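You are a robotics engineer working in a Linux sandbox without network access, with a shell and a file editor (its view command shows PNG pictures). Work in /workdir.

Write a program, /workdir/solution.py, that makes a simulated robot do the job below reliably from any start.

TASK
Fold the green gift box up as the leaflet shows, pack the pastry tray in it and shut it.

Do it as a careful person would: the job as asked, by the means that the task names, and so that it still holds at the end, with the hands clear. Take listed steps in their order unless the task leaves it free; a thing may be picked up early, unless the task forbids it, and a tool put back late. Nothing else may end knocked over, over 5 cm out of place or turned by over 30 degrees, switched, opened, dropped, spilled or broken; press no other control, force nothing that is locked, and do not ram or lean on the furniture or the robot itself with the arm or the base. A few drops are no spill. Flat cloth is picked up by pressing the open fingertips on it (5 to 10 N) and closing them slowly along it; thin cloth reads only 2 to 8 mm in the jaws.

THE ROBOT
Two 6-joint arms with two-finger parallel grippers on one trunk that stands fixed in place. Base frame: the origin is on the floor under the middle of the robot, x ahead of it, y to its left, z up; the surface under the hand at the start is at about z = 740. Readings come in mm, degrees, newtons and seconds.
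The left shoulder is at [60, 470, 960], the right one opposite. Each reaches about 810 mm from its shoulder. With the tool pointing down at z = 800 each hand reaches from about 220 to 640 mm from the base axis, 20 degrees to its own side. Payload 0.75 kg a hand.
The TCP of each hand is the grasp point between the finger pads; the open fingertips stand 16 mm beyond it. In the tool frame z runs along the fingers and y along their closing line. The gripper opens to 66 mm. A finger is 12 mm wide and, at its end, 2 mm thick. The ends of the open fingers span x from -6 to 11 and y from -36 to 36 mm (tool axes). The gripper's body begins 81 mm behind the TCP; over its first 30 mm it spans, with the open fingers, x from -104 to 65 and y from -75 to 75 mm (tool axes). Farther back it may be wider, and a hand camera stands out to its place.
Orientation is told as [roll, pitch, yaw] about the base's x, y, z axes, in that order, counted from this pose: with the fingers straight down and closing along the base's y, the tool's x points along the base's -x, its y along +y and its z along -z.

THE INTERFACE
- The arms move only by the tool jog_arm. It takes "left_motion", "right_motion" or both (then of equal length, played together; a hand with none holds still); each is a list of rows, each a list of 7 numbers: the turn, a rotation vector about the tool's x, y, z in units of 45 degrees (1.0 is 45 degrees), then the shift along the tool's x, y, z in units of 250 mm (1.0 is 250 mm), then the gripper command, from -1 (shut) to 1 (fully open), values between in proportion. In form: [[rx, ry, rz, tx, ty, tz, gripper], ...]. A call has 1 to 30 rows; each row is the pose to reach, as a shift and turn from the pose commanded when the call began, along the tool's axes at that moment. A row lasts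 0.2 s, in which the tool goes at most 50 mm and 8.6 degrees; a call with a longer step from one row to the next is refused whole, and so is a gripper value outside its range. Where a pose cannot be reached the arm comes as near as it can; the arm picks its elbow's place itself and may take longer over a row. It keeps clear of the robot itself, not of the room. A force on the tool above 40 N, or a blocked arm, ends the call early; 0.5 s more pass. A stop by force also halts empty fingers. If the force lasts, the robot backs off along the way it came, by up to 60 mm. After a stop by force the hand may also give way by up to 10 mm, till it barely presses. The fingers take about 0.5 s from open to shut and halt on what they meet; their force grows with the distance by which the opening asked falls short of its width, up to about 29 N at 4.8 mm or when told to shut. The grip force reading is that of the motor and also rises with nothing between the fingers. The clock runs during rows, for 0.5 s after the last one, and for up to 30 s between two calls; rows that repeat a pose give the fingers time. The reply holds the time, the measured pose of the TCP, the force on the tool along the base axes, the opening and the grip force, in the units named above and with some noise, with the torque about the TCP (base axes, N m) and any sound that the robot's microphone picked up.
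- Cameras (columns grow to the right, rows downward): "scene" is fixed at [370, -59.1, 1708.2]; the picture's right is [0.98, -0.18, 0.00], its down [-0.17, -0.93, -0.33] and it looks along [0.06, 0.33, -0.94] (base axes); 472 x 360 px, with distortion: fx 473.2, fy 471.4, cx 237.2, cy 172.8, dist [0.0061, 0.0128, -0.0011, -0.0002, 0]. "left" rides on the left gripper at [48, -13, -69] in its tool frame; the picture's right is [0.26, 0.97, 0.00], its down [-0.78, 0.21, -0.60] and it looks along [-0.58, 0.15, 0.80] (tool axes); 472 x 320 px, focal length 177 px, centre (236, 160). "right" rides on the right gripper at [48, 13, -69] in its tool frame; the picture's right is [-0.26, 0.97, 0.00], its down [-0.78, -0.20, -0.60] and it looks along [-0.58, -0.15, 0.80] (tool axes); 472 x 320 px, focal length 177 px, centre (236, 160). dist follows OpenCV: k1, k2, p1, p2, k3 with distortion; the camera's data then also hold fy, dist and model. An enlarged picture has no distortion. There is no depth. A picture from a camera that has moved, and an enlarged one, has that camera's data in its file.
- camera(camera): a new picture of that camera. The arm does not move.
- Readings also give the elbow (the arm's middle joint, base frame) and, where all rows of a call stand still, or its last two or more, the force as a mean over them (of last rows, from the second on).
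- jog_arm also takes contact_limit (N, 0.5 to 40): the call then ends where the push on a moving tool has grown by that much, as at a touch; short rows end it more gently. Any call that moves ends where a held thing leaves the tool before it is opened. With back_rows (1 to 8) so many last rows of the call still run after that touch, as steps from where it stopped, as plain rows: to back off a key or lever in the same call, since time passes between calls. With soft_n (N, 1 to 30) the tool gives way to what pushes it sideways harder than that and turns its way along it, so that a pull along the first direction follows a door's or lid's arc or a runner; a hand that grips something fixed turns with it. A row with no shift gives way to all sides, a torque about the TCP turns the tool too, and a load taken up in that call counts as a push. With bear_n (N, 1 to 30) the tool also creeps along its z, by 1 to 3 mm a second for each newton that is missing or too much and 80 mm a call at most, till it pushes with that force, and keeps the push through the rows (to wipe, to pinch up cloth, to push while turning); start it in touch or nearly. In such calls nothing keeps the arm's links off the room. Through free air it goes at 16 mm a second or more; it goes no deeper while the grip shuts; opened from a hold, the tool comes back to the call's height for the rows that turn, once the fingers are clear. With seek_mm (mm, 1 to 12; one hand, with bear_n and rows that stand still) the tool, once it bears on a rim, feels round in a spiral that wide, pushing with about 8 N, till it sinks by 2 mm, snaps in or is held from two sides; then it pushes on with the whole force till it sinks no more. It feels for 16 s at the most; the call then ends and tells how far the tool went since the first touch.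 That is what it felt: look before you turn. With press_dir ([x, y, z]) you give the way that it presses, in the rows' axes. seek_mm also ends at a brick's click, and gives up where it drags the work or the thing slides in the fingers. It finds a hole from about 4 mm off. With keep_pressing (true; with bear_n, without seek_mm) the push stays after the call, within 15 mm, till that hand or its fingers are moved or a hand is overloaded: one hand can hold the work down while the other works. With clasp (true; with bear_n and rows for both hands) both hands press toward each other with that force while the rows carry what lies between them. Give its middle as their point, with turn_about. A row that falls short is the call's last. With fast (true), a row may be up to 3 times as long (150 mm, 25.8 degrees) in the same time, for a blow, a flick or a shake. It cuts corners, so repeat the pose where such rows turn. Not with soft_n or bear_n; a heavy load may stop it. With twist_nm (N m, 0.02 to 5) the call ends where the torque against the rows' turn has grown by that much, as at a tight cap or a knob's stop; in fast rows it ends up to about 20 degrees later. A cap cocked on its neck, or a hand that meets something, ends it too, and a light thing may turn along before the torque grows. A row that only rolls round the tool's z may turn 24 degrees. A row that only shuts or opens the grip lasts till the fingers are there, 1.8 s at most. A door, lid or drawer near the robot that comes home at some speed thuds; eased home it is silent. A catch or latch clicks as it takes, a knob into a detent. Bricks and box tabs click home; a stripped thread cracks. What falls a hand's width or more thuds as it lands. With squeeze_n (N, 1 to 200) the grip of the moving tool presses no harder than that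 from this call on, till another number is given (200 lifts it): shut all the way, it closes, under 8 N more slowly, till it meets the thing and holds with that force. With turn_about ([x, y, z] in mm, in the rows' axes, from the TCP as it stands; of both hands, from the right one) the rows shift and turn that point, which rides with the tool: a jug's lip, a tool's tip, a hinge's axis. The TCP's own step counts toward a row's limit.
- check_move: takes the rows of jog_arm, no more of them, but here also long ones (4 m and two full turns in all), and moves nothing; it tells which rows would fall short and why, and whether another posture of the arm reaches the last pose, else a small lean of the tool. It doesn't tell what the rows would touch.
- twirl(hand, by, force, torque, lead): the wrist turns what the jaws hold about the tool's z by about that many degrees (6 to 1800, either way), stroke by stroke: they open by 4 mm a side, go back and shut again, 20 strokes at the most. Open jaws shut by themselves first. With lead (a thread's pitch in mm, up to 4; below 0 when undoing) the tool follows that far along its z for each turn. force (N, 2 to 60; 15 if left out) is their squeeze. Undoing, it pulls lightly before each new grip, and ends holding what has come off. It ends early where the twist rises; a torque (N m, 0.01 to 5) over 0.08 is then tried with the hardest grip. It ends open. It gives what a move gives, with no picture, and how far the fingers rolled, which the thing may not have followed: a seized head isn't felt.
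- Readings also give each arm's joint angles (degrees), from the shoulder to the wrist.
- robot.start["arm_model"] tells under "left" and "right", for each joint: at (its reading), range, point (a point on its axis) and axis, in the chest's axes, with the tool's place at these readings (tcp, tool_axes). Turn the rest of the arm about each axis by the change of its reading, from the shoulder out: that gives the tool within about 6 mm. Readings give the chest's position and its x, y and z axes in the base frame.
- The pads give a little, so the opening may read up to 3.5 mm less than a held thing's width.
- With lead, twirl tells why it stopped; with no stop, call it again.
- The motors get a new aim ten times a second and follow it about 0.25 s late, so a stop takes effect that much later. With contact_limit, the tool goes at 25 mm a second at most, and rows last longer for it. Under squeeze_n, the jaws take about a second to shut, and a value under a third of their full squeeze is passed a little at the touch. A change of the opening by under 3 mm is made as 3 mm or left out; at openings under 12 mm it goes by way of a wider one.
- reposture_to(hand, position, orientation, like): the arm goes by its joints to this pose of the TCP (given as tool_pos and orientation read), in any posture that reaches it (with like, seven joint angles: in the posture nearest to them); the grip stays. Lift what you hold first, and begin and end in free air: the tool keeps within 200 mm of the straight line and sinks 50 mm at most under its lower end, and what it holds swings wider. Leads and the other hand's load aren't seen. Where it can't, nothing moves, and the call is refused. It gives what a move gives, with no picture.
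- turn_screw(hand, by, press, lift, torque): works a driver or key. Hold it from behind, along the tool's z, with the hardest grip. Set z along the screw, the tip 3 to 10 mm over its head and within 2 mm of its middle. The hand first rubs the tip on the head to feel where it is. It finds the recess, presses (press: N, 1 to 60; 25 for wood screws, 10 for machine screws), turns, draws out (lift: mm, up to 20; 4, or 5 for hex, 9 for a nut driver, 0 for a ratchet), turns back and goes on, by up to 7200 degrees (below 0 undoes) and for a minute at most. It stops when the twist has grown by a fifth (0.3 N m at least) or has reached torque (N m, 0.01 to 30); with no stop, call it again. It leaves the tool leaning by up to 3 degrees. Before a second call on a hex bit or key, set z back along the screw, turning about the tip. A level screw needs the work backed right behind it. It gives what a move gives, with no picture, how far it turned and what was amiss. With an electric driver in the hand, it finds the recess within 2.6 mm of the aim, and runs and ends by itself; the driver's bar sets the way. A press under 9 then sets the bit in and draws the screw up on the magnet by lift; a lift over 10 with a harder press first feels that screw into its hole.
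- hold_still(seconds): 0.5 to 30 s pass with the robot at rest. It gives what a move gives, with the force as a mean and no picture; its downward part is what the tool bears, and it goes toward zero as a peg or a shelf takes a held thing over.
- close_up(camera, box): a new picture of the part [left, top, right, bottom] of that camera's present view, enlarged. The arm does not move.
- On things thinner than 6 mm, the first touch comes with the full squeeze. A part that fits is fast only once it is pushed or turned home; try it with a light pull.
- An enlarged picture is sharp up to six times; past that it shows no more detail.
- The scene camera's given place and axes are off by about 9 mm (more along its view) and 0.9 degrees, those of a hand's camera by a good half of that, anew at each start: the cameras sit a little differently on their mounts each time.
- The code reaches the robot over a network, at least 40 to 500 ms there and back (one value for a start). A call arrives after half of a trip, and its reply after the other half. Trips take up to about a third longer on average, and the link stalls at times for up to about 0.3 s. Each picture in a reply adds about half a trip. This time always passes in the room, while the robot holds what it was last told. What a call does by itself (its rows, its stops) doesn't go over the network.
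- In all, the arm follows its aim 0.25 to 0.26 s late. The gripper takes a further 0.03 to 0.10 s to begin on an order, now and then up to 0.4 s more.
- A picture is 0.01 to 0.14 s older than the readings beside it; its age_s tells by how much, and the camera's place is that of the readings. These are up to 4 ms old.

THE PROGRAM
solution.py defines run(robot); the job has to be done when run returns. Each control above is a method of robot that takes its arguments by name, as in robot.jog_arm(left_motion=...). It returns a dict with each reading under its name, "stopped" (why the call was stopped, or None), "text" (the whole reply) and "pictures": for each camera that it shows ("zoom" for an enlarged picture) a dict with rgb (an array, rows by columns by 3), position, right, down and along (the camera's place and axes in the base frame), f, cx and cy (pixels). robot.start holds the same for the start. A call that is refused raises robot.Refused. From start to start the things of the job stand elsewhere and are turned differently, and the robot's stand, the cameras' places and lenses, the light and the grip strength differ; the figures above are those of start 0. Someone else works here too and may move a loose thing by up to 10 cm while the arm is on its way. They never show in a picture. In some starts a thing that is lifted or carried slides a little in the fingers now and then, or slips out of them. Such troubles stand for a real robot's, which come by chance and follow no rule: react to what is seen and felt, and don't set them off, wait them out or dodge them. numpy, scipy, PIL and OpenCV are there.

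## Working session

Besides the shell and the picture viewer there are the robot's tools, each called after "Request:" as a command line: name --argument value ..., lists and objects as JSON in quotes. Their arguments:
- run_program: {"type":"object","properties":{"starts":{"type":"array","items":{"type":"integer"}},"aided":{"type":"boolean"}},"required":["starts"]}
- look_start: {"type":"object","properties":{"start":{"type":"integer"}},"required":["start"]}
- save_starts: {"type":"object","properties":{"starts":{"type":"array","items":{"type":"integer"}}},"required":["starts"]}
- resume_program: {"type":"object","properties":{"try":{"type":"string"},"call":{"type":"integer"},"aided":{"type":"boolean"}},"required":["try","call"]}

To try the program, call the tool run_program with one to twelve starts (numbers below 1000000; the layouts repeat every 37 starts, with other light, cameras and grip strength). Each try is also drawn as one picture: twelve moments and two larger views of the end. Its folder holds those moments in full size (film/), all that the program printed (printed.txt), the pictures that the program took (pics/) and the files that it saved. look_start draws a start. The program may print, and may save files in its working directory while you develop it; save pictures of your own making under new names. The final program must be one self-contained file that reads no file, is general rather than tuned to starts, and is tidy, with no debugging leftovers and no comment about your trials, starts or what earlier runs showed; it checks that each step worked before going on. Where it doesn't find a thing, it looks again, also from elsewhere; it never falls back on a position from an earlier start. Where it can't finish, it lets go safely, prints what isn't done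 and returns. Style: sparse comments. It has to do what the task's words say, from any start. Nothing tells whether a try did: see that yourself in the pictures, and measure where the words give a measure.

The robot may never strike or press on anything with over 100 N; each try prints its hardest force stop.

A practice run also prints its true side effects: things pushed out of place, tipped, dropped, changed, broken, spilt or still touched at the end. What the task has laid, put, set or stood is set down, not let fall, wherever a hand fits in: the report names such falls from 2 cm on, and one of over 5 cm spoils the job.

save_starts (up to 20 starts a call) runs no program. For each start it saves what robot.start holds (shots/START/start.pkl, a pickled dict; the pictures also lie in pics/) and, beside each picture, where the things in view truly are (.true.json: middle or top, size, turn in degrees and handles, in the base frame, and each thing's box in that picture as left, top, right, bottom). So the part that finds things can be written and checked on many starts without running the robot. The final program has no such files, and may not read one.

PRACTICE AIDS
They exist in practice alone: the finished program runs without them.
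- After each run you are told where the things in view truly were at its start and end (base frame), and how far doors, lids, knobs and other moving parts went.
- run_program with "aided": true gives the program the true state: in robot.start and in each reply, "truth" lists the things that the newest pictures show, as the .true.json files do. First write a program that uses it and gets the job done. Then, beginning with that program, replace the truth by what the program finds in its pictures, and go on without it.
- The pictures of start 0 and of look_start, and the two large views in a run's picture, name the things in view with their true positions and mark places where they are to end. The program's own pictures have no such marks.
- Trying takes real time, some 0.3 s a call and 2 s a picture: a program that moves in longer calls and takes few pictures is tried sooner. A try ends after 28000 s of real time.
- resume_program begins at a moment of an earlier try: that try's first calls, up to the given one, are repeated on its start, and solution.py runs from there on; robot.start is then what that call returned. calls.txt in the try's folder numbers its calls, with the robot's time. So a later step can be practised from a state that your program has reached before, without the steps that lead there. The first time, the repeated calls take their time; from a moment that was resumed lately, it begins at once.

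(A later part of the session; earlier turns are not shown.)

```bash
cd /workdir && cat src/arm.py src/dbg.py src/e.py src/fold9.py
```

```text
TABLE = 740.0
UP = np.array([0.0, 0.0, 1.0])
TIP = np.array([3.3, 0.0, 16.4])
OPEN = 66.0
PLAY = np.radians([0.22, 0.58, 0.52, 0.2, 0.15, 0.35])
STIFFNESS = np.array([70, 260, 230, 78, 37, 10.0])
REACH = 592
BODY = np.array([[x, y * k, z] for k in (1, -1) for x, y, z in [(35, 75, -97), (-35, 75, -97), (62, 20, -85), (-107, 25, -116)]])


class Failed(Exception):
    pass


def hand_axes(back, across):
    """Tool axes from the direction toward the wrist and the rough direction of the tool's y."""
    z = -unit(back)
    y = unit(across - np.dot(across, z) * z)
    return np.array([np.cross(y, z), y, z]).T


def leaning(azimuth, degrees):
    a, b = np.radians([azimuth, degrees])
    return np.array([np.cos(a) * np.sin(b), np.sin(a) * np.sin(b), np.cos(b)])


class Arm:
    """One arm in calibrated coordinates, with feed-forward for its sag and joint friction."""

    def __init__(self, name, start):
        self.name, self.side = name, SIDES[name]
        self.chain = Chain(start['arm_model'][name], np.array(start['chest position']))
        self.shoulder = self.chain.points[1]
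        self.errors = np.zeros(15)
        self.grip = min(start[name + '_gripper_width'], OPEN)
        self.read(start)
        self.resync()

    def read(self, reply):
        self.told = np.array(reply[self.name + '_tool_pos'], float), from_rpy(reply[self.name + '_orientation'])
        self.q = self.chain.solve(*self.told, np.radians(reply[self.name + '_joint angles'])[JOINTS])
        self.width = reply[self.name + '_gripper_width']
        self.force = np.array(reply[self.name + '_wrist_force'], float)

    def resync(self):
        self.want, self.way, self.push = self.q.copy(), np.zeros(6), np.zeros(3)
        self.cmd = self.chain.pose(self.q + 0.8 * self.sag(self.q))
        self.adrift = True

    def pose(self, q=None, errors=None):
        """True fingertip centre and tool axes at the joint readings q."""
        errors = self.errors if errors is None else errors
        p, R = self.chain.pose((self.q if q is None else q) + np.radians(errors[:6]))
        return p + R @ TIP + errors[6:9], R

    def mount(self, errors=None):
        errors = self.errors if errors is None else errors
        return MOUNT[self.name][0] + errors[9:12], rot(np.radians(errors[12:])) @ MOUNT[self.name][1]

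    def eye(self, q=None, errors=None):
        (tip, R), (p, axes) = self.pose(q, errors), self.mount(errors)
        return tip + R @ (p - TIP), R @ axes

    def aim(self):
        return self.pose(self.want)

    def solve(self, tip, R, near):
        bias = np.radians(self.errors[:6])
        return self.chain.solve(tip - R @ TIP - self.errors[6:9], R, near + bias) - bias

    def posture(self, tip, R, slack=0):
        """Joint angles for a pose with the elbow up and the wrist bent down, or None."""
        arm = tip - 216 * R[:, 2] - self.shoulder
        if not 215 < np.linalg.norm(arm) < REACH + 4 * slack:
            return None
        q = np.array([self.chain.axes[0, 2] * np.arctan2(arm[1], arm[0]), 0, 1.7, 0, 0, 0])
        for _ in range(12):
            _, _, points, axes = self.chain.links(q)
            J = np.cross(axes[1:3], points[4] - points[1:3]).T
            q[1:3] += np.clip(np.linalg.lstsq(J, self.shoulder + arm - points[4], rcond=None)[0], -0.4, 0.4)
        _, tool, _, axes = self.chain.links(q)
        frame = np.array([np.cross(axes[4], axes[3]), axes[4], axes[3]]).T
        q[3:] = Rotation.from_matrix(frame.T @ R @ tool.T @ frame).as_euler('ZYZ') * [1, 1, np.sign(axes[5] @ axes[3])]
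        q = self.solve(tip, R, q)
        fits = (q > self.chain.range[:, 0] + 0.08).all() and (q < self.chain.range[:, 1] - 0.08).all()
        return q if fits and q[4] > 0.25 - 0.1 * slack and np.linalg.norm(self.pose(q)[0] - tip) < 0.5 else None

    def sag(self, q):
        tcp, tool, points, axes = self.chain.links(q)
        lever = lambda j, x: np.cross(axes[j], x - points[j])[2] / 1000
        hand = tcp - 100 * tool[:, 2]
        return np.radians([0, 1.0 * lever(1, hand) + 3.2 * lever(1, points[2]), 2.4 * lever(2, hand),
                           2.0 * lever(3, hand), 2.0 * lever(4, hand), 0])

    def command(self, q):
        self.way = np.clip(self.way + (q - self.want) / np.radians(0.15), -1, 1)
        self.want = q
        tcp, tool, points, axes = self.chain.links(q)
        strain = np.cross(axes, tcp + tool @ TIP - points) @ self.push / 1000 / STIFFNESS
        return self.chain.pose(q + self.sag(q) + self.way * PLAY + strain)

    def rows(self, track, shares):
        """Rows for jog_arm at these shares of a track."""
        (p0, R0), rows = self.cmd, []
        for share in shares:
            row = np.array([np.interp(share * track[-1, 0], track[:, 0], column) for column in track.T])
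            self.grip, self.push = row[7], row[8:]
            (p, R), (p1, R1) = self.cmd, self.command(row[1:7])
            shift, spun = p1 - p, rotvec(R.T @ R1)
            k = 1 / max(1, np.linalg.norm(shift) / 49.5, np.degrees(np.linalg.norm(spun)) / 8.5)
            self.cmd = p, R = p + k * shift, R @ rot(k * spun)
            rows.append(np.r_[rotvec(R0.T @ R) / (np.pi / 4), R0.T @ (p - p0) / 250,
                              np.clip(2 * self.grip / OPEN - 1, -1, 1)].tolist())
        return rows

    def track(self, goals, speed, spin, row=None):
        """Rows of time, joint angles, opening and push, straight through goals of (tip, axes, opening, push, time)."""
        rows = [np.r_[0, self.want, self.grip, self.push] if row is None else row]
        tip, R = self.pose(rows[0][1:7])
        for goal in goals:
            old = tip, R, rows[-1][7], rows[-1][8:], 1e-3
            tip1, R1, grip, push, least = (a if b is None else b for a, b in zip(old, (*goal, None, None, None, None)))
            shift, spun, extras = np.subtract(tip1, tip), rotvec(R.T @ R1), rows[-1][7:]
            change = np.r_[grip, push] - extras
            time = max(np.linalg.norm(shift) / speed, np.degrees(np.linalg.norm(spun)) / spin,
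                       abs(change[0]) / 100, np.linalg.norm(change[1:]) / 15, least)
            count = int(np.ceil(time / 0.1))
            for k in np.arange(1, count + 1) / count:
                q = self.solve(tip + k * shift, R @ rot(k * spun), rows[-1][1:7])
                rows.append(np.r_[rows[-1][0] + time / count, q, extras + k * change])
            tip, R = np.array(tip1, float), R1
        return np.array(rows)

    def leeway(self, track):
        """How far a track keeps from the ends of the wrist's joints and from a straight wrist."""
        q = track[:, 4:7]
        return min((q - self.chain.range[3:, 0]).min(), (self.chain.range[3:, 1] - q).min(), 3 * (q[:, 1].min() - 0.15))

    def swing(self, tip, R, grip, height):
        """Like track: up to a clear height, over by the joints, and down to the pose."""
        start, above = self.aim()[0], np.r_[tip[:2], max(tip[2], height)]
        goal = self.posture(above, R, 1)
        if goal is None:
            raise Failed(f'the {self.name} hand cannot reach {np.round(tip)}')
        rows = list(self.track([(np.r_[start[:2], max(start[2], height)], None, None, np.zeros(3))], 150, 40))
        first, last = rows[-1][1:], np.r_[goal, self.grip if grip is None else grip, 0, 0, 0]
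        floor = min(max(start[2], height), above[2])
        for k in np.linspace(0, 1, 25)[1:]:
            row = first + k * (last - first)
            (p, A), (p0, A0) = self.pose(row[:6]), self.pose(rows[-1][1:7])
            if p[2] < floor:
                p = np.r_[p[:2], floor]
                row[:6] = self.solve(p, A, row[:6])
            time = max(np.linalg.norm(p - p0) / 210, np.degrees(np.linalg.norm(rotvec(A0.T @ A))) / 39,
                       np.degrees(np.abs(row[:6] - rows[-1][1:7]).max()) / 70, 1e-3)
            rows.append(np.r_[rows[-1][0] + time, row])
        return np.vstack([rows, self.track([(tip,)], 130, 40, rows[-1])[1:]])


class Rig:
    """Both arms and the calls that move them."""

    def __init__(self, robot):
        self.robot = robot
        self.arms = {name: Arm(name, robot.start) for name in SIDES}
        self.left, self.right = self.arms.values()
        self.reply, self.carrying, self.clicks = robot.start, False, 0

    def take(self, reply):
        self.reply = reply
        self.clicks += len(re.findall(r'heard:.*click', reply['text']))
        for arm in self.arms.values():
            arm.read(reply)
        TRACE(self)
        return reply

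    def place(self, arm, tip, R):
        q = arm.posture(tip, R)
        p, axes = arm.chain.pose(q + arm.sag(q))
        like = np.degrees(np.insert(q, 2, 0)).tolist()
        self.take(self.robot.reposture_to(hand=arm.name, position=p.tolist(), orientation=to_rpy(axes).tolist(), like=like))
        arm.cmd, arm.want, arm.way, arm.push = (p, axes), q, np.zeros(6), np.zeros(3)
        arm.adrift = False

    def move(self, paths, speed=120, spin=38, rest=0, **options):
        self.play({arm: arm.track(goals, speed, spin) for arm, goals in paths.items()}, rest, **options)

    def travel(self, goals, height=100, rest=0):
        self.play({arm: arm.swing(*(*goal, None)[:3], TABLE + height) for arm, goal in goals.items()}, rest)

    def play(self, tracks, rest=0, **options):
        """Send the tracks, stretched to end together. Card that only comes off a finger does not end them."""
        count = max(1, int(np.ceil(max(track[-1, 0] for track in tracks.values()) / 0.2)))
        shares = np.minimum(np.arange(1, count + rest + 1) / count, 1)
        while len(shares):
            done = int(np.ceil(len(shares) / np.ceil(len(shares) / 30)))
            motions = {arm.name + '_motion': arm.rows(track, shares[:done]) for arm, track in tracks.items()}
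            reply = self.take(self.robot.jog_arm(**motions, **options))
            trouble = reply['stopped'] or ('a pose was out of reach' if 'out of reach' in reply['text'] else None)
            if trouble:
                for arm in self.arms.values() if reply['stopped'] else tracks:
                    arm.resync()
                row = re.search(r'row (\d+).*held thing left', trouble)
                if not row or self.carrying:
                    raise Failed(trouble)
                done = max(1, int(row[1]) - 1)
            shares = shares[done:]
import pickle, time, copy, traceback, base64, zlib
np.set_printoptions(precision=1, suppress=True, linewidth=220)
LOG = []
JOB = []
SHORT = {'left wall top': 'Lt', 'right wall top': 'Rt', 'right inner wall': 'Ri', 'right outer wall': 'Ro', 'left inner wall': 'Li', 'left outer wall': 'Lo',
         'right front ear': 'RFe', 'right back ear': 'RBe', 'left front ear': 'LFe', 'left back ear': 'LBe', 'front wall': 'F', 'back wall': 'B', 'lid': 'lid',
         'tuck flap': 'tuck', 'left lid wing': 'Lw', 'right lid wing': 'Rw'}
def truth(reply):
    return {t['name'].replace('green gift box ', ''): t for t in reply.get('truth') or []}
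def tstr(reply):
    T = truth(reply)
    s = ''
    if 'green gift box' in T:
        b = T['green gift box']; s = 'box %d,%d,%d y%d t%d' % (*b['centre'], b['yaw'] + 90, b['tilt'])
    if 'pastry tray' in T:
        b = T['pastry tray']; s += ' tray %d,%d,%d y%d t%d' % (*b['centre'], b['yaw'], b['tilt'])
    return s + ' ' + ' '.join('%s=%.0f' % (v, T[k]['now']) for k, v in SHORT.items() if k in T and abs(T[k]['now']) > 0.5)
PLAIN = (np.ndarray, list, tuple, dict, float, int, str, type(None), np.floating)
def snapshot(job):
    keep = lambda o, skip=(): copy.deepcopy({k: v for k, v in vars(o).items() if isinstance(v, PLAIN) and k not in skip})
    return dict(arms={a.name: keep(a) for a in (job.left, job.right)}, job=keep(job), box=job.box and dict(job.box.state),
                eyes=keep(job.eyes, ('sightings', 'fingers', 'misfit', 'views')))
def TRACE(rig):
    r = rig.reply
    LOG.append(dict(r={k: v for k, v in r.items() if k != 'pictures'}, state=snapshot(JOB[0])))
    extra = [l for l in r['text'].split('\n') if 'joints allow' not in l and not l.startswith(('left_', 'right_', 'time', 'chest', 'stop', 'camera', 'picture'))]
    if extra or r['stopped']: out('   !!', (r['stopped'] or '')[:90], [e.replace('approached as far as the arm can', '')[:150] for e in extra])
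OUT = open('log.txt', 'w')
def out(*a):
    print(*a, file=OUT); OUT.flush()
def bstr(box):
    s = box.state
    short = lambda k: SHORT.get(k.replace('top', 'inner') + ' wall') or SHORT.get(k) or SHORT.get(k + ' flap') or SHORT.get(k.replace('wing', 'lid wing')) or k
    return 'est %.1f,%.1f y%.1f ' % (s['x'], s['y'], s['yaw']) + ' '.join('%s=%.0f' % (short(k), v) for k, v in s.items() if k not in ('x', 'y', 'z', 'yaw') and abs(v) > 0.5)
def say(job, label, *arms):
    rig = job.rig
    if LOG: LOG[-1]['state'] = snapshot(job)
    loc = lambda p: (p - job.box.at(0, 0, 0)) @ job.box.axes()
    out('%5.1f %s' % (rig.reply['time'], label), *['%s%s e%s F%s w%.0f' % (a.name[0], loc(a.pose()[0]), loc(a.pose()[0]) - loc(a.aim()[0]), (a.force @ job.box.axes()).round().astype(int), a.width) for a in arms],
        '|', tstr(rig.reply) if arms else tstr(rig.reply) + ' | ' + bstr(job.box))
def begin(robot):
    st = pickle.loads(zlib.decompress(base64.b64decode(STATE))) if 'STATE' in globals() else None
    if st:
        for k, v in {**st['start'], **st['r']}.items(): robot.start.setdefault(k, v)
        robot.start['arm_model'] = st['start']['arm_model']
        robot.start['pictures'] = {k: dict(st['scene'], rgb=np.zeros((360, 472, 3), np.uint8)) for k in ('scene', 'left', 'right')}
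    job = Packing(robot); JOB.append(job)
    if st:
        s = st['state']
        for a in (job.left, job.right): vars(a).update(s['arms'][a.name])
        vars(job).update(s['job']); vars(job.eyes).update(s['eyes'])
        job.box = Box(0, 0, 0); job.box.state.update({k: v for k, v in s['box'].items() if k in job.box.state})
    return job
VIEWS = []
def keep_views(job, views, names, spread, scans):
    VIEWS.append(dict(t=job.rig.reply['time'], names=names, spread=spread, scans=scans, loose=list(job.loose), state=dict(job.box.state), truth=truth(job.rig.reply),
                      views=[dict(rgb=v.rgb.astype(np.uint8), position=v.p, right=v.R[:, 0], down=v.R[:, 1], along=v.R[:, 2], f=v.f[0], fy=v.f[1], cx=v.c[0], cy=v.c[1]) for v in views]))
def chain(job, first=0, last=99):
    for k, (name, step) in enumerate(steps_of(job)):
        if first <= k <= last:
            out('## %d %s  t=%.0f' % (k, name, job.rig.reply['time']))
            if not persist(job, step):
                out('GAVE UP'); job.let_go(); return
    out('DONE')
def run(robot):
    job = begin(robot)
    try:
        script(job)
    except Exception:
        out(traceback.format_exc()[-900:])
    finally:
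        pickle.dump(VIEWS, open('views.pkl', 'wb'))
        scene = {k: v for k, v in robot.start['pictures']['scene'].items() if k != 'rgb'}
        pickle.dump(dict(start={k: v for k, v in robot.start.items() if k not in ('pictures', 'truth')}, scene=scene, log=LOG), open('log.pkl', 'wb'))
def script(job):
    chain(job)
def persist(job, step, tries=7):
    """Run a step till its checks pass; after a failure let go and look at everything anew."""
    for job.retries in range(tries):
        try:
            if job.retries:
                job.let_go()
                job.inspect()
            step()
            return True
        except (Failed, job.robot.Refused) as trouble:
            print('Trying again:', trouble)
            out('  ** FAILED', str(trouble)[:150])
    return False


def steps_of(job):
    steps = [('find the box', job.look_round), ('clear the tray away', job.clear_tray), ('lay the blank out', job.lay_out),
             ('raise the front wall', job.raise_front), ('raise the back wall', job.raise_back)]
    steps += [(f'fold the {side} ears', partial(job.fold_ears, side)) for side in ('right', 'left')]
    steps += [(f'lock the {side} wall', partial(job.lock_side, side)) for side in SIDES]
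    steps += [('check the side walls', job.check_sides), ('pack the tray', job.pack_tray)]
    steps += [(f'fold the {side} wing', partial(job.fold_wing, side)) for side in SIDES]
    return steps + [('fold the tuck', job.fold_tuck), ('shut the lid', job.shut_lid)]
```

```bash
cd /workdir && cat src/fold1.py src/fold2.py
```

```text
WALL, LID, TUCK = 55.0, 99.7, 48.7
LID_NEAR = [378, 0, 180]


class Crease:
    """A crease: a point on it, the way in which its panel lies when flat and the way in which it folds."""

    def __init__(self, origin, out, up):
        self.origin, self.out, self.up = origin, out, up

    def along(self, angle):
        return np.cos(np.radians(angle)) * self.out + np.sin(np.radians(angle)) * self.up

    def at(self, radius, angle, under=0.0):
        return self.origin + radius * self.along(angle) - under * self.along(angle + 90)

    def angle_of(self, place, under=0.0):
        out, up = np.array([self.out, self.up]) @ (place - self.origin)
        return (np.degrees(np.arctan2(up, out) + under / np.hypot(out, up)) + 90) % 360 - 90

    def hand(self, lean):
        """Tool axes that lean outward and close across a level crease."""
        return hand_axes(self.along(90 - lean), self.along(-lean) * np.sign(self.out[1]))

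    def finger(self, place, lean, width=OPEN):
        """The goal that brings the inner edge of the outer fingertip to the place."""
        return place - width / 2 * self.along(-lean), self.hand(lean), width


class Walls(Carrying):
    """Raising the front and back walls. Card springs back, so each is folded far past its place."""

    def crease(self, name, across=0):
        """The crease of that panel, this far along it from the box's middle line."""
        parent, at, axis, _ = PANELS[name]
        R, t = self.box.frames()[parent]
        return Crease(t + R @ (at + across * np.abs(axis)), R @ np.cross(UP, axis), R[:, 2])

    def demand(self, name, least):
        if self.box.state[name] < least:
            raise Failed(f'the {name} panel stands at only {self.box.state[name]:.0f} degrees')

    def hold(self, holder, spot, R, worker, goal, height):
        """Press the holder's fingertips on a spot of the box while the worker takes its place."""
        self.approach({holder: (self.box.at(*spot) + 15 * UP, R, 0), worker: goal}, height)
        self.rig.move({holder: [(self.box.at(*spot) + overhang(R) * UP,), (None, None, None, -14 * UP)]}, speed=40)
        say(self, 'holding', holder)
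        if abs(holder.pose()[0][2] - holder.aim()[0][2]) > 7:
            raise Failed('the holding hand is not on the box')

    def unhold(self, holder, aside=0):
        tip, R = holder.aim()
        tip = tip - 70 * R[:, 2]
        self.rig.move({holder: [(None, None, None, FREE), (tip,), (tip + aside * holder.side * Y,)]})

    def pry(self, worker, crease, length, angle=38, heft=3):
        """Slide a finger along the table against the flat panel's edge, lift the edge by friction and let go."""
        edge = lambda a, gap=0: crease.finger(crease.at(length + gap, a, 0.9), 10)
        force = lambda a, lift: -(8 + min(self.retries, 3)) * crease.along(a) + lift * crease.along(a + 90)
        self.rig.move({worker: [edge(8, 8)]})
        self.rig.move({worker: [edge(0, 6), (None, None, None, -10 * UP), (*edge(0), force(0, -3), 0.8)]}, speed=30)
        say(self, 'bearing', worker)
        length -= 1 + 1.3 * np.clip((worker.aim()[0] - worker.pose()[0]) @ crease.out, -3, 6)
        self.rig.move({worker: [(*edge(0), force(0, -3), 0.3), (*edge(0), force(0, 0), 0.3), (*edge(3), force(3, heft / 3), 0.6)]
                       + [(*edge(a), force(a, heft)) for a in np.linspace(10, angle, 4)]}, speed=80, rest=1)
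        say(self, 'pried', worker)
        self.rig.move({worker: [(*edge(angle - 10, 18), FREE)]})

    def overbend(self, arm, goal, angle_of, target):
        """Fold on till the hand's place tells the target angle, and wait there for the crease to set."""
        aim = target
        for _ in range(4):
            self.rig.move({arm: [goal(aim)]}, speed=30, rest=3)
            short = target - angle_of()
            if short < 1.5:
                break
            aim = min(aim + short, aim + 6, target + 12)
        self.rig.take(self.robot.hold_still(seconds=4))
        say(self, 'held %.0f %.0f' % (aim, angle_of()), arm)

    def raise_front(self):
        worker, holder = self.right, self.left
        ears = [side + ' front ear' for side in SIDES]
        self.loosen(['front'], *([ear] for ear in ears))
        if self.box.state['front'] > 83:
            return
        self.bring_box([self.middle, 0, 90])
        crease = self.crease('front', -28)
        self.hold(holder, (16, -28, CARD), crease.hand(-33), worker, crease.finger(crease.at(75, 0) + 25 * UP, 10), 90)
        crease = self.crease('front', -28)
        if self.box.state['front'] < 7:
            self.pry(worker, crease, WALL, 46)
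            self.box.state['front'] = 12
        self.rig.move({worker: [(crease.at(75, 25), crease.hand(40), 0)]}, rest=1)
        self.look([worker, holder], ['front'])
        self.demand('front', 6)
        crease = self.crease('front', -28)
        goal = lambda a: (crease.at(np.interp(a, [20, 70], [52, 44]), a, 3.3), None, None,
                          np.interp(a, [0, 20, 130, 150], [1, 3, 5, 10]) * crease.along(a + 90))
        self.rig.move({worker: [(crease.at(64, 0) + UP, crease.hand(40)), (crease.at(52, 0),)]}, speed=40)
        self.rig.move({worker: [goal(a) for a in np.linspace(8, 135, 9)]}, speed=60)
        self.box.state.update(dict.fromkeys(ears, -26), front=88)
        self.overbend(worker, goal, lambda: crease.angle_of(worker.pose()[0], 3.3), 153)
        self.rig.move({worker: [goal(130), goal(110), (goal(85)[0], None, None, FREE), (crease.at(110, 45),)]}, speed=80, rest=1)
        self.look([worker, holder], ['front'] + ears, 10, [[ear] for ear in ears])
        self.demand('front', 82)
        self.unhold(holder)

    def raise_back(self):
        worker, holder = self.left, self.right
        self.loosen(['back', 'lid'], ['lid', 'tuck'], *([side + ' back ear'] for side in SIDES))
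        if self.box.state['back'] > 82 and self.box.state['lid'] < -25:
            return
        self.bring_box([self.middle, 0, 90])
        state = self.box.state
        if state['back'] < 8 and state['lid'] < 8:
            self.lift_tuck()
            self.curl_lid()
        else:
            back, lid = self.crease('back'), state['back'] + state['lid']
            tip = back.at(WALL, state['back']) + 170 * back.along(lid)
            self.hold(holder, (-11, 0, CARD), back.hand(-22), worker, (tip, back.hand(min(90 - lid, 55)), OPEN), 200)
        self.look([worker, holder], ['back', 'lid', 'tuck'])
        self.demand('back', 8)
        self.fold_back()

    def lift_tuck(self):
        worker, holder = self.left, self.right
        crease = self.crease('tuck')
        if self.box.state['tuck'] < 7:
            self.hold(holder, (146, 0, CARD), hand_axes(leaning(-112, 40), Y), worker, crease.finger(crease.at(60, 0) + 25 * UP, 10), 75)
            self.pry(worker, self.crease('tuck'), TUCK)
            self.box.state['tuck'] = 12
            self.rig.move({worker: [crease.finger(crease.at(70, 25), 50, 40)]}, rest=1)
            self.unhold(holder)
        self.hold(holder, (-11, 0, CARD), crease.hand(-22), worker, crease.finger(crease.at(70, 25), 50, 40), 50)
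        self.look([worker], ['tuck'])
        self.demand('tuck', 6)

    def curl_lid(self):
        """Pinch the tuck and swing it up, so that the lid stays clear of the table."""
        worker = self.left
        back, tuck = self.crease('back'), self.crease('tuck')
        on_tuck = lambda wall, lid, flap, depth: back.at(WALL, wall) + LID * back.along(lid) + (TUCK - depth) * back.along(flap)
        self.rig.move({worker: [tuck.finger(tuck.at(TUCK + 9, 0) + UP, 50, 40), tuck.finger(tuck.at(TUCK - 6, 0) + UP / 2, 50, 40)]}, speed=40)
        self.rig.move({worker: [back.finger(on_tuck(*pose) - 2 * UP, 50, 40) for pose in [(0, 0, 14, 8), (4, 10, 26, 14), (9, 24, 40, 22)]]
                       + [(on_tuck(9, 24, 40, 22), None, 0)]}, speed=60, rest=2)
        say(self, 'tuck pinched', worker)
        goal = lambda wall, lid, flap: (on_tuck(wall, lid, flap, 22), back.hand(90 - flap))
        self.rig.move({worker: [goal(22, 42, 48), goal(40, 66, 62), goal(60, 90, 75)]}, speed=100, rest=6)
        self.rig.move({worker: [goal(42, 66, 60), goal(22, 38, 42), (None, None, OPEN)]}, speed=100, rest=2)
        self.box.state.update({'back': 22, 'lid': 14, 'tuck': 6})

    def fold_back(self):
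        """Pinch the lid and push it along, which folds the back wall over and bends the lid back."""
        worker, holder = self.left, self.right
        back = self.crease('back')
        on_lid = lambda wall, lid, depth: back.at(WALL, wall) + depth * back.along(lid)
        wall0, lid0 = min(self.box.state['back'], 89), self.box.state['back'] + self.box.state['lid']
        self.rig.move({worker: [(on_lid(wall0, lid0, 84), back.hand(90 - lid0)), (None, None, None, None, 0.4), (None, None, 0)]}, speed=80, rest=2)
        say(self, 'pinched', worker)

        def goal(wall):
            lid = np.interp(wall, [wall0, 90, 155], [lid0, 55, 71])
            return on_lid(wall, lid, 84), back.hand(90 - lid), 0, -np.interp(wall, [23, 70, 130, 150], [1, 5, 5, 10]) * back.along(lid)

        self.rig.move({worker: [goal(a) for a in np.linspace(wall0, 128, 8)[1:]]}, speed=50)
        ears = [side + ' back ear' for side in SIDES]
        self.box.state.update(dict.fromkeys(ears, -34), back=88, lid=-38)
        self.unhold(holder, 70)
        self.rig.move({worker: [goal(140)]}, speed=40)
        self.overbend(worker, goal, lambda: back.angle_of(worker.pose()[0] + 84 * worker.pose()[1][:, 2]), 160)
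        self.rig.move({worker: [goal(130), goal(110), (on_lid(96, 78, 84), back.hand(12), 0, FREE)]}, speed=60, rest=3)
        self.rig.move({worker: [(on_lid(90, 60, 84), back.hand(30)), (None, None, 40), (on_lid(90, 60, 175),)]}, speed=90, rest=1)
        self.look([worker, holder], ['front', 'back', 'lid', 'tuck'] + ears, 10, [[ear] for ear in ears])
        self.demand('back', 79)
        self.withdraw(worker, holder, height=200)
class Sides(Walls):
    """Folding in the ears and rolling the side walls over them, with the lid toward the robot."""

    def crew(self, side):
        """The hand that works on this side of the box, and the one that holds the box."""
        return (self.right, self.left) if side == 'left' else (self.left, self.right)

    def outward(self, side):
        return SIDES[side] * self.box.axes()[:, 1]

    def ear_goal(self, side, wall, angle):
        crease = self.crease(f'{side} {wall} ear', 68.5 if wall == 'back' else -68.5)
        out, forth = (0.45, 0.22) if wall == 'front' else (0.58, 0.45)
        back = UP + np.interp(angle, [20, 110], [1, out]) * self.outward(side) + np.interp(angle, [70, 130], [0, forth]) * crease.up
        R, push = hand_axes(back, Y), crease.along(angle + 90)
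        tip = crease.at(38, angle, CARD / 2 + overhang(R, push))
        return point(*tip[:2], np.interp(angle, [60, 150], [18, 10])), R, 0, 1.3 * push * (angle > -10)

    def fold_ears(self, side):
        worker, holder = self.crew(side)
        self.bring_box(LID_NEAR)
        walls = [wall for wall in ('front', 'back') if self.box.state[f'{side} {wall} ear'] < 65]
        for wall in walls:
            name = f'{side} {wall} ear'
            start = lambda: self.ear_goal(side, wall, min(self.box.state[name], 0) - 20)[:2]
            behind = lambda: start()[0] - 28 * self.crease(name).up
            outside = behind() + 45 * self.outward(side) + 15 * UP, start()[1], 0
            if wall == walls[0]:
                self.hold(holder, (-12, -40 * SIDES[side], CARD), self.crease(side + ' outer').hand(-20), worker, outside, 85)
            self.rig.move({worker: [outside, (behind(),), start()]}, speed=90)
            self.rig.move({worker: [self.ear_goal(side, wall, a) for a in (0, 20, 40, 60, 80, 100, 120, 135, 148)]}, speed=60, rest=15)
            say(self, 'swept', worker)
            tip, R = self.ear_goal(side, wall, 60)[:2]
            self.rig.move({worker: [self.ear_goal(side, wall, a) for a in (130, 110, 90)]
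                           + [(tip, R, 0, FREE), (tip + 45 * self.outward(side) + 20 * UP,)]}, speed=80)
            self.box.state[name] = 85
        ears = [side + ' front ear', side + ' back ear']
        self.look([worker, holder], ['front', 'back', 'lid'] + ears, scans=[[ear] for ear in ears])
        for ear in ears:
            self.demand(ear, 65)
        if walls:
            self.unhold(holder)

    def square_walls(self, side):
        """Bear on both ears and draw them together, which sets the front and back walls upright."""
        worker = self.crew(side)[0]
        u = self.box.axes()[:, 0]
        R = hand_axes(UP + self.outward(side), u * SIDES[side])
        tip, outside = self.box.at(0, 70 * SIDES[side], 51), self.box.at(0, 130 * SIDES[side], 75)
        self.rig.move({worker: [(outside, R, OPEN), (tip + 20 * UP,)]})
        self.rig.move({worker: [(tip,), (None, None, None, -6 * UP), (None, None, 38, None, 1.2)]}, speed=50, rest=5)
        say(self, 'squared', worker)
        self.rig.move({worker: [(tip + 20 * UP, None, None, FREE), (outside,)]})

    def lock_side(self, side):
        worker, holder = self.crew(side)
        self.loosen([side + ' outer', side + ' top'])
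        self.bring_box(LID_NEAR)
        clicks = self.rig.clicks
        if not (self.box.standing(side) and side in self.clicked):
            self.clicked = [other for other in self.clicked if other != side]
            self.lift_side(side)
            self.roll_over(side)
            self.seat_tab(side)
        self.press_rim(side)
        if self.rig.clicks > clicks:
            self.clicked.append(side)
        self.withdraw(worker, holder)
        self.look([], ['front', 'back', 'lid'], scans=[[side + ' outer', side + ' top']])
        self.demand(side + ' outer', 90)
        if side not in self.clicked and self.retries < 2:
            raise Failed(f'the {side} wall did not click home')

    def check_sides(self):
        self.inspect()
        for side in SIDES:
            if not self.box.standing(side):
                self.lock_side(side)
                raise Failed(f'the {side} wall had sprung open')

    def lift_side(self, side):
        """Hold the box and raise the side panels' edge enough for a finger to get under it."""
        worker, holder = self.crew(side)
        outer = self.crease(side + ' outer', -18)
        ready = outer.finger(outer.at(125, 0) + 40 * UP, 10)
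        self.hold(holder, (-12, -28 * SIDES[side], CARD), outer.hand(-20), worker, ready, 85)
        if self.box.state[side + ' outer'] < 10:
            if min(self.box.state['front'], self.box.state['back']) < 86:
                self.square_walls(side)
                self.rig.move({worker: [ready]})
            if self.box.state[side + ' top'] < 4:
                top = self.crease(side + ' top', -18)
                top.origin += 3.4 * top.out
                self.pry(worker, top, 56.1, 55, 1)
                self.box.state[side + ' top'] = 8
        outer = self.crease(side + ' outer')
        self.rig.move({worker: [(outer.at(135, 0) + 25 * UP, outer.hand(50), 0)]}, rest=1)
        self.look([worker], ['front', 'back', side + ' top'], 5)
        self.demand(side + ' top', 3.5)

    def roll_over(self, side):
        """Scoop the side panels up, fold them between the fingers and pinch the tabs over the base."""
        worker, holder = self.crew(side)
        outer = self.crease(side + ' outer')

        def goal(wall, fold, radius, lean=None, width=None):
            inner = outer.at(55.1, wall) + 6.8 * outer.along(wall + fold / 2) + radius * outer.along(wall + fold)
            inner -= CARD / 2 * outer.along(wall + fold + 90)
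            if lean is None:
                gap = outer.at(55.1 - radius, wall, CARD / 2) - inner
                lean, width = -np.degrees(np.arctan2(gap @ UP, gap @ outer.out)), np.linalg.norm(gap)
            tip = inner + (width / 2 + 2 * (fold < 80)) * outer.along(-lean)
            return tip, outer.hand(lean), width, -np.interp(fold, [90, 130], [0, 4]) * UP

        self.rig.move({worker: [(outer.at(124, 0) + UP,), (outer.at(107, 0) + UP / 2,)]}, speed=40)
        stages = [(0, 18, 45, 50, 0), (12, 25, 38, 50, 0), (30, 35, 33, 52, 25), (50, 50, 34, 55, 48), (65, 70, 35, 55, 58),
                  (80, 90, 35, 52, 58), (90, 110, 37), (90, 130, 42), (90, 148, 47)]
        self.rig.move({worker: [goal(*stage) for stage in stages]}, speed=50)
        say(self, 'rolled', worker)
        self.unhold(holder, 30)
        self.rig.move({worker: [goal(90, 160, 47), (outer.at(11, 90, -3.4), outer.hand(-4), 0, -6 * UP)]}, speed=30, rest=4)
        say(self, 'pinched', worker)
        if worker.width > 13:
            self.rig.move({worker: [(None, None, None, -18 * UP)]}, rest=5)
            say(self, 'pinched down', worker)

    def seat_tab(self, side):
        """Stroke the pinched wall down with a light grip, so that its tabs stay at their slots."""
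        worker, holder = self.crew(side)
        outer = self.crease(side + ' outer')
        self.rig.move({worker: [(worker.pose()[0], outer.hand(-7), None, -6 * UP)]}, rest=2, squeeze_n=7)
        self.rig.move({worker: [(None, None, None, -22 * UP)]}, rest=2)
        say(self, 'borne', worker)
        tip = worker.pose()[0]
        self.rig.move({worker: [(tip, None, None, -6 * UP), (None, None, 20, FREE), (None, None, None, None, 0.4),
                                (point(*tip[:2], 14),), (None, None, OPEN)]}, speed=40, rest=2, squeeze_n=200)
        tip = point(*(tip + 12 * outer.out)[:2], 24)
        self.rig.move({worker: [(tip, outer.hand(0)), (tip + 58 * UP,)]}, speed=80, rest=1)
        self.box.state.update({f'{side} {name}': 90 for name in ('outer', 'top', 'front ear', 'back ear')})

    def press_rim(self, side):
        """Press the rolled wall's top down, which sinks the tabs into their slots."""
        worker, holder = self.crew(side)
        rim, R = lambda: self.box.at(0, 84.5 * SIDES[side], 57), self.crease(side + ' outer').hand(0)
        self.rig.travel({worker: (rim() + 12 * self.outward(side) + 25 * UP, R, OPEN)}, 80, 1)
        self.look([worker, holder], ['front', 'back', 'lid'], scans=[[side + ' outer', side + ' top']])
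        self.demand(side + ' outer', 90)
        self.rig.move({worker: [(rim() + 12 * UP, None, 0)]}, rest=1)
        self.rig.move({worker: [(rim(),)] + 2 * [(None, None, None, -19 * UP), (None, None, None, -4 * UP)]}, speed=40)
        say(self, 'pressed', worker)
        self.rig.move({worker: [(None, None, None, FREE), (rim() + 30 * UP,)]})
```

```bash
cd /workdir && cat src/fold3.py src/tray.py src/eyes.py
```

```text
class Packing(Sides):
    """Putting the tray in, folding the lid's flaps and shutting it."""

    def tray_is_in(self, view):
        middle = self.box.at(0, 0, CARD + 14)
        place = find_tray(view, middle[:2] - 25, middle[:2] + 25, middle[2])
        if place is None:
            return False
        u, v, _ = (point(*place[:2], 0) - middle) @ self.box.axes()
        return -14 < u < 21 and abs(v) < 10 and abs(np.cos(np.radians(place[2] - self.box.state['yaw']))) < 0.15

    def pack_tray(self):
        arm = self.right
        if self.retries:
            self.withdraw(self.left, arm)
            if self.tray_is_in(self.eyes.scene(self.box.corners())):
                return
            self.search_tray()
        self.bring_box(LID_NEAR)
        height = self.pick_tray()
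        u, v, _ = self.box.axes().T
        tip, R = self.box.at(3, 0, height + CARD), hand_axes(UP, u * np.sign(u @ arm.aim()[1][:, 1]))
        self.rig.move({arm: [(tip + 195 * v + 18 * UP, R), (tip + 180 * v + 70 * UP,), (tip + 70 * UP,)]}, rest=2)
        self.look([arm], ['lid'])
        held = arm.pose()[0]
        place = find_tray(self.eyes.hand(arm), held[:2] - 25, held[:2] + 25, held[2] - height + 14)
        if arm.width < 47:
            raise Failed('the tray has left the fingers')
        slid = 0 if place is None else (place[:2] - held[:2]) @ v[:2]
        say(self, 'over box %.1f' % slid, arm)
        tip = self.box.at(3, -slid, height + CARD)
        self.rig.move({arm: [(tip + 62 * UP, hand_axes(UP, self.box.axes()[:, 0] * (u @ R[:, 1]))), (tip + 15 * UP,)]}, speed=60)
        self.put_tray(tip, 63)
        self.withdraw(arm)
        self.look([], ['lid', 'tuck'])
        if not self.tray_is_in(self.eyes.scene(self.box.corners())):
            raise Failed('the tray does not lie in the box')

    def oblique(self, along, across, side, lean):
        """Tool axes for a hand that comes along a panel and leans to this side of the box."""
        R = hand_axes(along + lean * self.outward(side), across)
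        return R if R[:, 0] @ self.outward(side) > 0 else R * [-1, -1, 1]

    def wing_goal(self, side, angle):
        crease = self.crease(side + ' wing', 165)
        R = hand_axes(UP - SIDES[side] * Y + np.interp(angle, [0, 130], [-0.27, 0.15]) * X, Y)
        push = crease.along(angle + 90)
        return crease.at(36, angle, CARD / 2 + overhang(R, push)), R, 0, 1.5 * push * (angle > 0)

    def fold_wing(self, side):
        """One hand pinches the lid, the other sweeps the wing."""
        worker, holder = self.crew(side)
        name, other = side + ' wing', 'left' if side == 'right' else 'right'
        self.loosen([name])
        self.bring_box(LID_NEAR)

        def grip(angle, out=0):
            lid = self.crease('lid', -25 * SIDES[side])
            R = self.oblique(lid.along(angle), lid.along(angle + 90), other, 0.4)
            return lid.at(86, angle) - out * R[:, 2], R

        self.approach({holder: (*grip(self.box.state['lid'], 85), 50)}, 200)
        rest = self.box.state['lid']
        self.rig.move({holder: [grip(rest), (None, None, None, None, 0.4), (None, None, 0), (None, None, None, None, 0.4),
                                grip((rest - 15) / 2), grip(-15)]}, speed=70)
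        self.box.state['lid'] = -15
        tip, R = self.wing_goal(side, -25)[:2]
        self.rig.travel({worker: (tip + 45 * self.outward(side) + 15 * UP, R, 0)}, 130, 1)
        self.look([worker], ['lid'], 4)
        self.rig.move({worker: [self.wing_goal(side, a) for a in (-25, 0, 20, 40, 60, 80, 100, 120, 135)]}, speed=60)
        crease = self.crease(name, 165)
        self.overbend(worker, lambda a: self.wing_goal(side, a), lambda: crease.angle_of(worker.pose()[0], 5), 149)
        tip, R = self.wing_goal(side, 60)[:2]
        self.rig.move({worker: [self.wing_goal(side, a) for a in (130, 110, 90)]
                       + [(tip, R, 0, FREE), (tip + 45 * self.outward(side) + 20 * UP,)]}, speed=80)
        self.rig.move({holder: [grip(-27), (None, None, 50), grip(-27, 85)]}, speed=80)
        self.box.state.update({name: 92, 'lid': -30})
        self.withdraw(worker, holder, height=200)
        self.look([], ['lid', 'tuck'], scans=[[name]])
        self.demand(name, 75)

    def hold_rim(self, goal):
        self.hold(self.left, (0, -86, 57), self.crease('right outer').hand(38), self.right, goal, 200)

    def fold_tuck(self):
        worker, holder = self.right, self.left
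        self.bring_box(LID_NEAR)

        def goal(angle, tuck, out=0):
            lid = self.crease('lid', -20)
            R = self.oblique(lid.along(angle + tuck), lid.along(angle + tuck + 90), 'left', np.interp(tuck, [0, 80], [0.45, 0.9]))
            return lid.at(LID, angle) + 25 * lid.along(angle + tuck) - out * R[:, 2], R

        lid, tuck = self.box.state['lid'], self.box.state['tuck']
        self.hold_rim((*goal(lid, tuck, 55), 40))
        self.rig.move({worker: [goal(lid, tuck), (None, None, None, None, 0.4), (None, None, 0), (None, None, None, None, 0.4)]
                       + [goal(*pose) for pose in np.linspace((lid, tuck), (-32, 115), 7)]}, speed=60, rest=20)
        say(self, 'tuck bent', worker, holder)
        self.rig.move({worker: [goal(-30, 90), goal(-28, 70), (None, None, 40), goal(-28, 70, 60)]}, speed=80, rest=1)
        self.box.state.update({'lid': -30, 'tuck': 65})
        self.look([worker, holder], ['lid', 'tuck'], 10)
        self.demand('tuck', 50)
        self.unhold(holder)

    def shut_lid(self):
        """Bring the lid over with one finger while the other keeps the tuck bent till it is inside the front wall."""
        worker, holder = self.right, self.left
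        self.bring_box(LID_NEAR)

        def goal(angle, depth, lean=0, width=OPEN, tuck=None):
            lid, push = self.crease('lid'), 0
            rear = lid.at(LID - depth, angle, CARD / 2)
            if tuck:
                front = lid.at(LID, angle) + depth * lid.along(angle + tuck) - CARD / 2 * lid.along(angle + tuck + 90)
                lean, width, push = angle - 90 + tuck / 2, np.linalg.norm(front - rear), np.interp(tuck, [65, 110], [0, 3.5])
            R = self.oblique(lid.along(lean), lid.along(lean + 90), 'left', np.interp(lean, [-25, 25], [0.45, 0.85]))
            return rear + width / 2 * lid.along(lean + 90) + 2.6 * lid.along(lean), R, width, -push * lid.along(lean)

        rest = min(self.box.state['lid'], 25)
        tip, R = goal(rest - 6, 20, -15)[:2]
        self.hold_rim((tip - 85 * R[:, 2], R, OPEN))
        opening = [goal(a, 20, np.interp(a, [-30, 10], [-15, -25])) for a in np.linspace(rest - 6, 28, 5)]
        self.rig.move({worker: opening + [goal(a, depth, tuck=tuck) for a, depth, tuck in [
            (32, 30, 65), (36, 32, 90), (42, 33, 114), (52, 33, 114)]]}, speed=50)
        say(self, 'half shut', worker)
        self.rig.move({worker: [goal(60, 32, tuck=114), goal(68, 29, tuck=110)]}, speed=40)
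        say(self, 'tuck in', worker)
        self.rig.move({worker: [goal(70, 27, 0, 45), goal(80, 22, 0, 50), goal(90, 18, 0, 50), (None, None, None, -8 * UP)]}, speed=40, rest=20)
        say(self, 'pressed', worker, holder)
        self.rig.move({worker: [(None, None, None, FREE), (worker.aim()[0] + 60 * UP,)]}, speed=40)
        self.unhold(holder)
        self.withdraw(worker, holder)
        self.box.state.update({'lid': 88, 'tuck': 90})
        self.inspect()
        self.demand('lid', 81)
        self.demand('tuck', 78)
        self.withdraw(worker, holder)
PITCH = 23.2


def tray_pattern(yaw, cell):
    """The tray from above: five pale crescents on a dark ground, with some table round it."""
    steps = np.arange(-round(76 / cell), round(76 / cell) + 1) * cell
    a, b, _ = (np.dstack([*np.meshgrid(steps, steps, indexing='ij'), 0 * np.outer(steps, steps)]) @ turn(UP, yaw)).transpose(2, 0, 1)
    soft = lambda depth: np.clip(0.5 + depth / max(cell, 2.5), 0, 1)
    dark = soft(64 - np.abs(a)) * soft(26.5 - np.abs(b))
    for middle in PITCH * np.arange(-2, 3):
        dark -= soft(7.5 - 0.007 * b ** 2 - np.abs(a - middle - 8.5 + 0.017 * b ** 2)) * soft(23.5 - np.abs(b))
    mask = ((np.abs(a) < 72) & (np.abs(b) < 35)).astype(np.float32)
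    return (mask * (cv2.GaussianBlur(dark, (0, 0), 10 / cell) - dark)).astype(np.float32), mask


def match_tray(view, low, high, yaws, cell, height):
    x, y = np.meshgrid(*(np.arange(a - 78, b + 78, cell) for a, b in zip(low, high)), indexing='ij')
    pixels = view.project(np.dstack([x, y, np.full_like(x, height)]))
    blur = 0.35 * cell * view.f[0] / np.linalg.norm(view.p - [x.mean(), y.mean(), height])
    shade = np.log(view.sample(cv2.GaussianBlur(view.light, (0, 0), blur), pixels) + 15).astype(np.float32)
    known = view.holds(pixels, 0) & (view.sample(view.green, pixels) < 0.1)
    known &= shade > np.log(0.22 * np.percentile(view.light, 85) + 15)
    known = cv2.erode(known.astype(np.float32), np.ones((3, 3)))
    smooth = lambda image: cv2.GaussianBlur(image, (0, 0), 10 / cell)
    shade = (shade - smooth(shade * known) / (smooth(known) + 1e-4)) * known
    best = 0, None
    for yaw in yaws:
        pattern, mask = tray_pattern(yaw, cell)
        total = lambda image, shape: cv2.matchTemplate(image, shape, cv2.TM_CCORR)
        n, s, p = total(known, mask) + 1e-3, total(shade, mask), total(known, pattern)
        score = (total(shade, pattern) - s * p / n) / np.sqrt(
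            (np.abs(total(shade ** 2, mask) - s * s / n) + 0.002 * n) * (np.abs(total(known, pattern ** 2) - p * p / n) + 1))
        score *= np.sqrt(np.clip(n / mask.sum(), 0, 1))
        i, j = np.unravel_index(score.argmax(), score.shape)
        if score[i, j] > best[0]:
            best = score[i, j], np.array([x[i + len(mask) // 2, 0], y[0, j + len(mask) // 2], yaw])
    return best


def find_tray(view, low, high, height=TABLE + 14):
    """Middle and heading of the tray within these x and y bounds, or None."""
    score, place = match_tray(view, low, high, range(0, 360, 10), 3.0, height)
    if score < 0.3:
        return None
    score, place = match_tray(view, place[:2] - 5, place[:2] + 5, place[2] + np.arange(-8, 8.1, 1), 1.0, height)
    out('   tray', place, score)
    return place if score > 0.45 else None


def same_tray(place, other, gap):
    """Whether two finds agree; with an end in shadow they may differ by one pastry along the tray."""
    along, across = (other - place)[:2] @ turn(UP, place[2])[:2, :2]
    return abs(along) < PITCH + 6 and abs(across) < gap and abs(np.sin(np.radians(other[2] - place[2]))) < 0.2
def find_box(view, box, yaws):
    """Place and heading of the box, folded as it is thought to be, in a scene picture, or None."""
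    cell = 4.0
    x, y = np.meshgrid(np.arange(-150, 950, cell), np.arange(-700, 800, cell), indexing='ij')
    pixels = view.project(np.dstack([x, y, np.full_like(x, TABLE)]))
    votes = (view.holds(pixels, 0) * view.sample(view.card, pixels)).astype(np.float32)
    best = 0.35, None
    for yaw in yaws:
        shape = np.zeros((151, 151), np.uint8)
        for name, (R, t) in box.frames({**box.state, 'yaw': yaw}).items():
            shadow = view.on_plane(view.project(PANELS[name][3] @ R.T + t), TABLE) - box.at(0, 0, 0)
            cv2.fillPoly(shape, [np.round(shadow[:, 1::-1] / cell + 75).astype(np.int32)], 1)
        shape = 2.0 * shape - cv2.dilate(shape, np.ones((11, 11)))
        score = cv2.matchTemplate(votes, shape.astype(np.float32), cv2.TM_CCORR) / np.abs(shape).sum()
        i, j = np.unravel_index(score.argmax(), score.shape)
        if score[i, j] > best[0]:
            best = score[i, j], (x[i + 75, j + 75], y[i + 75, j + 75], yaw)
    return best[1]


def nudged(pose, x):
    return pose[0] + x[:3], rot(np.radians(x[3:6])) @ pose[1]


def sight_blank(view, box, spread, reach):
    """Pose of a camera in the frame of the flat blank and the root of its information, or None."""
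    frames, best = box.frames(), (None, 60, None)
    for guess in np.vstack([np.zeros(6), np.random.default_rng(0).normal(0, 0.45, (6 * (reach > 12), 6)) * spread]):
        reaches = [r for r in (24, 16, 10, 6, 4, 3, 3) if r <= reach]
        fit = fit_edges([view], lambda x: (frames, [nudged((view.p, view.R), x)]), guess, spread, reaches)
        best = max(best, fit, key=lambda fit: fit[1])
    if best[0] is None:
        return None
    view.p, view.R = p, R = nudged((view.p, view.R), best[0])
    if agreement([view], frames) < 0.7:
        return None
    axes, origin = frames['base']
    cover = np.linalg.inv(best[2]) + np.diag([0.4] * 3 + [0.08] * 3) ** 2
    return axes.T @ (p - origin), axes.T @ R, np.linalg.cholesky(np.linalg.inv(cover)).T


class Eyes:
    """The three cameras, calibrated together with the arms on the flat blank."""

    ARM_SPREAD = np.array([1.5, 1.5, 1.5, 2.5, 2.5, 2.5, 3, 3, 2, 5, 5, 7, 0.5, 0.5, 0.5])
    SCENE_SPREAD = np.array([7, 7, 12, 0.8, 0.8, 0.8])

    def __init__(self, rig):
        self.rig, self.robot = rig, rig.robot
        self.nominal = View(rig.robot.start['pictures']['scene'])
        self.errors = np.zeros(6)
        self.sightings, self.places, self.fingers = [], [], []
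        self.told_mounts = {}
        for name, arm in rig.arms.items():
            view, (p, R) = View(rig.robot.start['pictures'][name]), arm.told
            self.told_mounts[name] = R.T @ (view.p - p), R.T @ view.R

    def scene(self, points=None):
        """A scene picture, enlarged to the given points if there are any."""
        if points is None:
            view = View(self.robot.camera(camera='scene')['pictures']['scene'])
        else:
            pixels = self.nominal.project(points, nudged((self.nominal.p, self.nominal.R), self.errors))
            middle = (pixels.min(0) + pixels.max(0)) / 2
            half = self.nominal.size / 2 * np.clip(((np.ptp(pixels, axis=0) + 20) / self.nominal.size).max(), 0.2, 1)
            middle = np.clip(middle, half, self.nominal.size - half)
            view = View(self.robot.close_up(camera='scene', box=np.r_[middle - half, middle + half].tolist())['pictures']['zoom'])
        view.p, view.R = nudged((self.nominal.p, self.nominal.R), self.errors)
        return view

    def hand(self, arm):
        view = View(self.robot.camera(camera=arm.name)['pictures'][arm.name])
        offset, axes = self.told_mounts[arm.name]
        R = view.R @ axes.T
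        arm.q = arm.chain.solve(view.p - R @ offset, R, arm.q)
        view.p, view.R = arm.eye()
        return view

    def survey(self, box, arms):
        """Sight the flat blank with the scene camera and these hands, and refit the calibration and its place."""
        sure = len(self.places) >= 2
        view = self.scene(box.corners())
        box.fit([view], drift=20)
        sighting = sight_blank(view, box, 1.5 * self.SCENE_SPREAD, 6)
        if sighting is None:
            raise Failed('the blank is not where it was')
        self.sightings.append((len(self.places), None, None, *sighting))
        for arm in arms:
            view = self.hand(arm)
            sighting = sight_blank(view, box, np.repeat([7, 2.0] if sure else [20, 5.0], 3), 16 if sure else 24)
            if sighting is not None:
                self.sightings.append((len(self.places), arm, arm.q, *sighting))
            for sign in (1, -1):
                corners = finger_corners(view, arm.name, arm.width, sign) if arm.width > 60 else None
                if corners is not None:
                    self.fingers.append((arm, finger_points(arm.width, sign)[1:3], (corners - view.c) / view.f))
        self.places.append(box.place().tolist())
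        self.calibrate()
        box.put(self.places[-1])

    def calibrate(self):
        arms = list(self.rig.arms.values())
        spread = np.r_[self.ARM_SPREAD, self.ARM_SPREAD, self.SCENE_SPREAD]

        def misses(x):
            errors, places, out = dict(zip(arms, x[:30].reshape(2, 15))), x[36:].reshape(-1, 3), [x[:36] / spread]
            for index, arm, q, p, R, weight in self.sightings:
                eye, axes = arm.eye(q, errors[arm]) if arm else nudged((self.nominal.p, self.nominal.R), x[30:36])
                heading = turn(UP, places[index, 2])
                origin = np.r_[places[index, :2], TABLE + CARD / 2]
                out.append(weight @ np.r_[origin + heading @ p - eye, np.degrees(rotvec(heading @ R @ axes.T))])
            mounts = {arm: arm.mount(errors[arm]) for arm in arms}
            for arm, points, rays in self.fingers:
                local = (points - mounts[arm][0]) @ mounts[arm][1]
                out.append(((local[:, :2] / local[:, 2:] - rays) / 0.008).ravel())
            return out

        x = np.r_[arms[0].errors, arms[1].errors, self.errors, np.ravel(self.places)]
        for scale in 200, 40, 15, 8, 5, 5:
            parts = misses(x)
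            miss = np.concatenate(parts)
            weight = np.concatenate([np.full(len(part), 1 / (1 + part @ part / scale ** 2)) for part in parts])
            weight[:36] = 1
            J = np.array([(np.concatenate(misses(x + step)) - miss) / 0.01 for step in 0.01 * np.eye(len(x))]).T
            x = x - np.linalg.lstsq(weight[:, None] * J, weight * miss, rcond=None)[0]
        arms[0].errors, arms[1].errors, self.errors, self.places = x[:15], x[15:30], x[30:36], x[36:].reshape(-1, 3).tolist()
        self.misfit = np.concatenate(misses(x))
```

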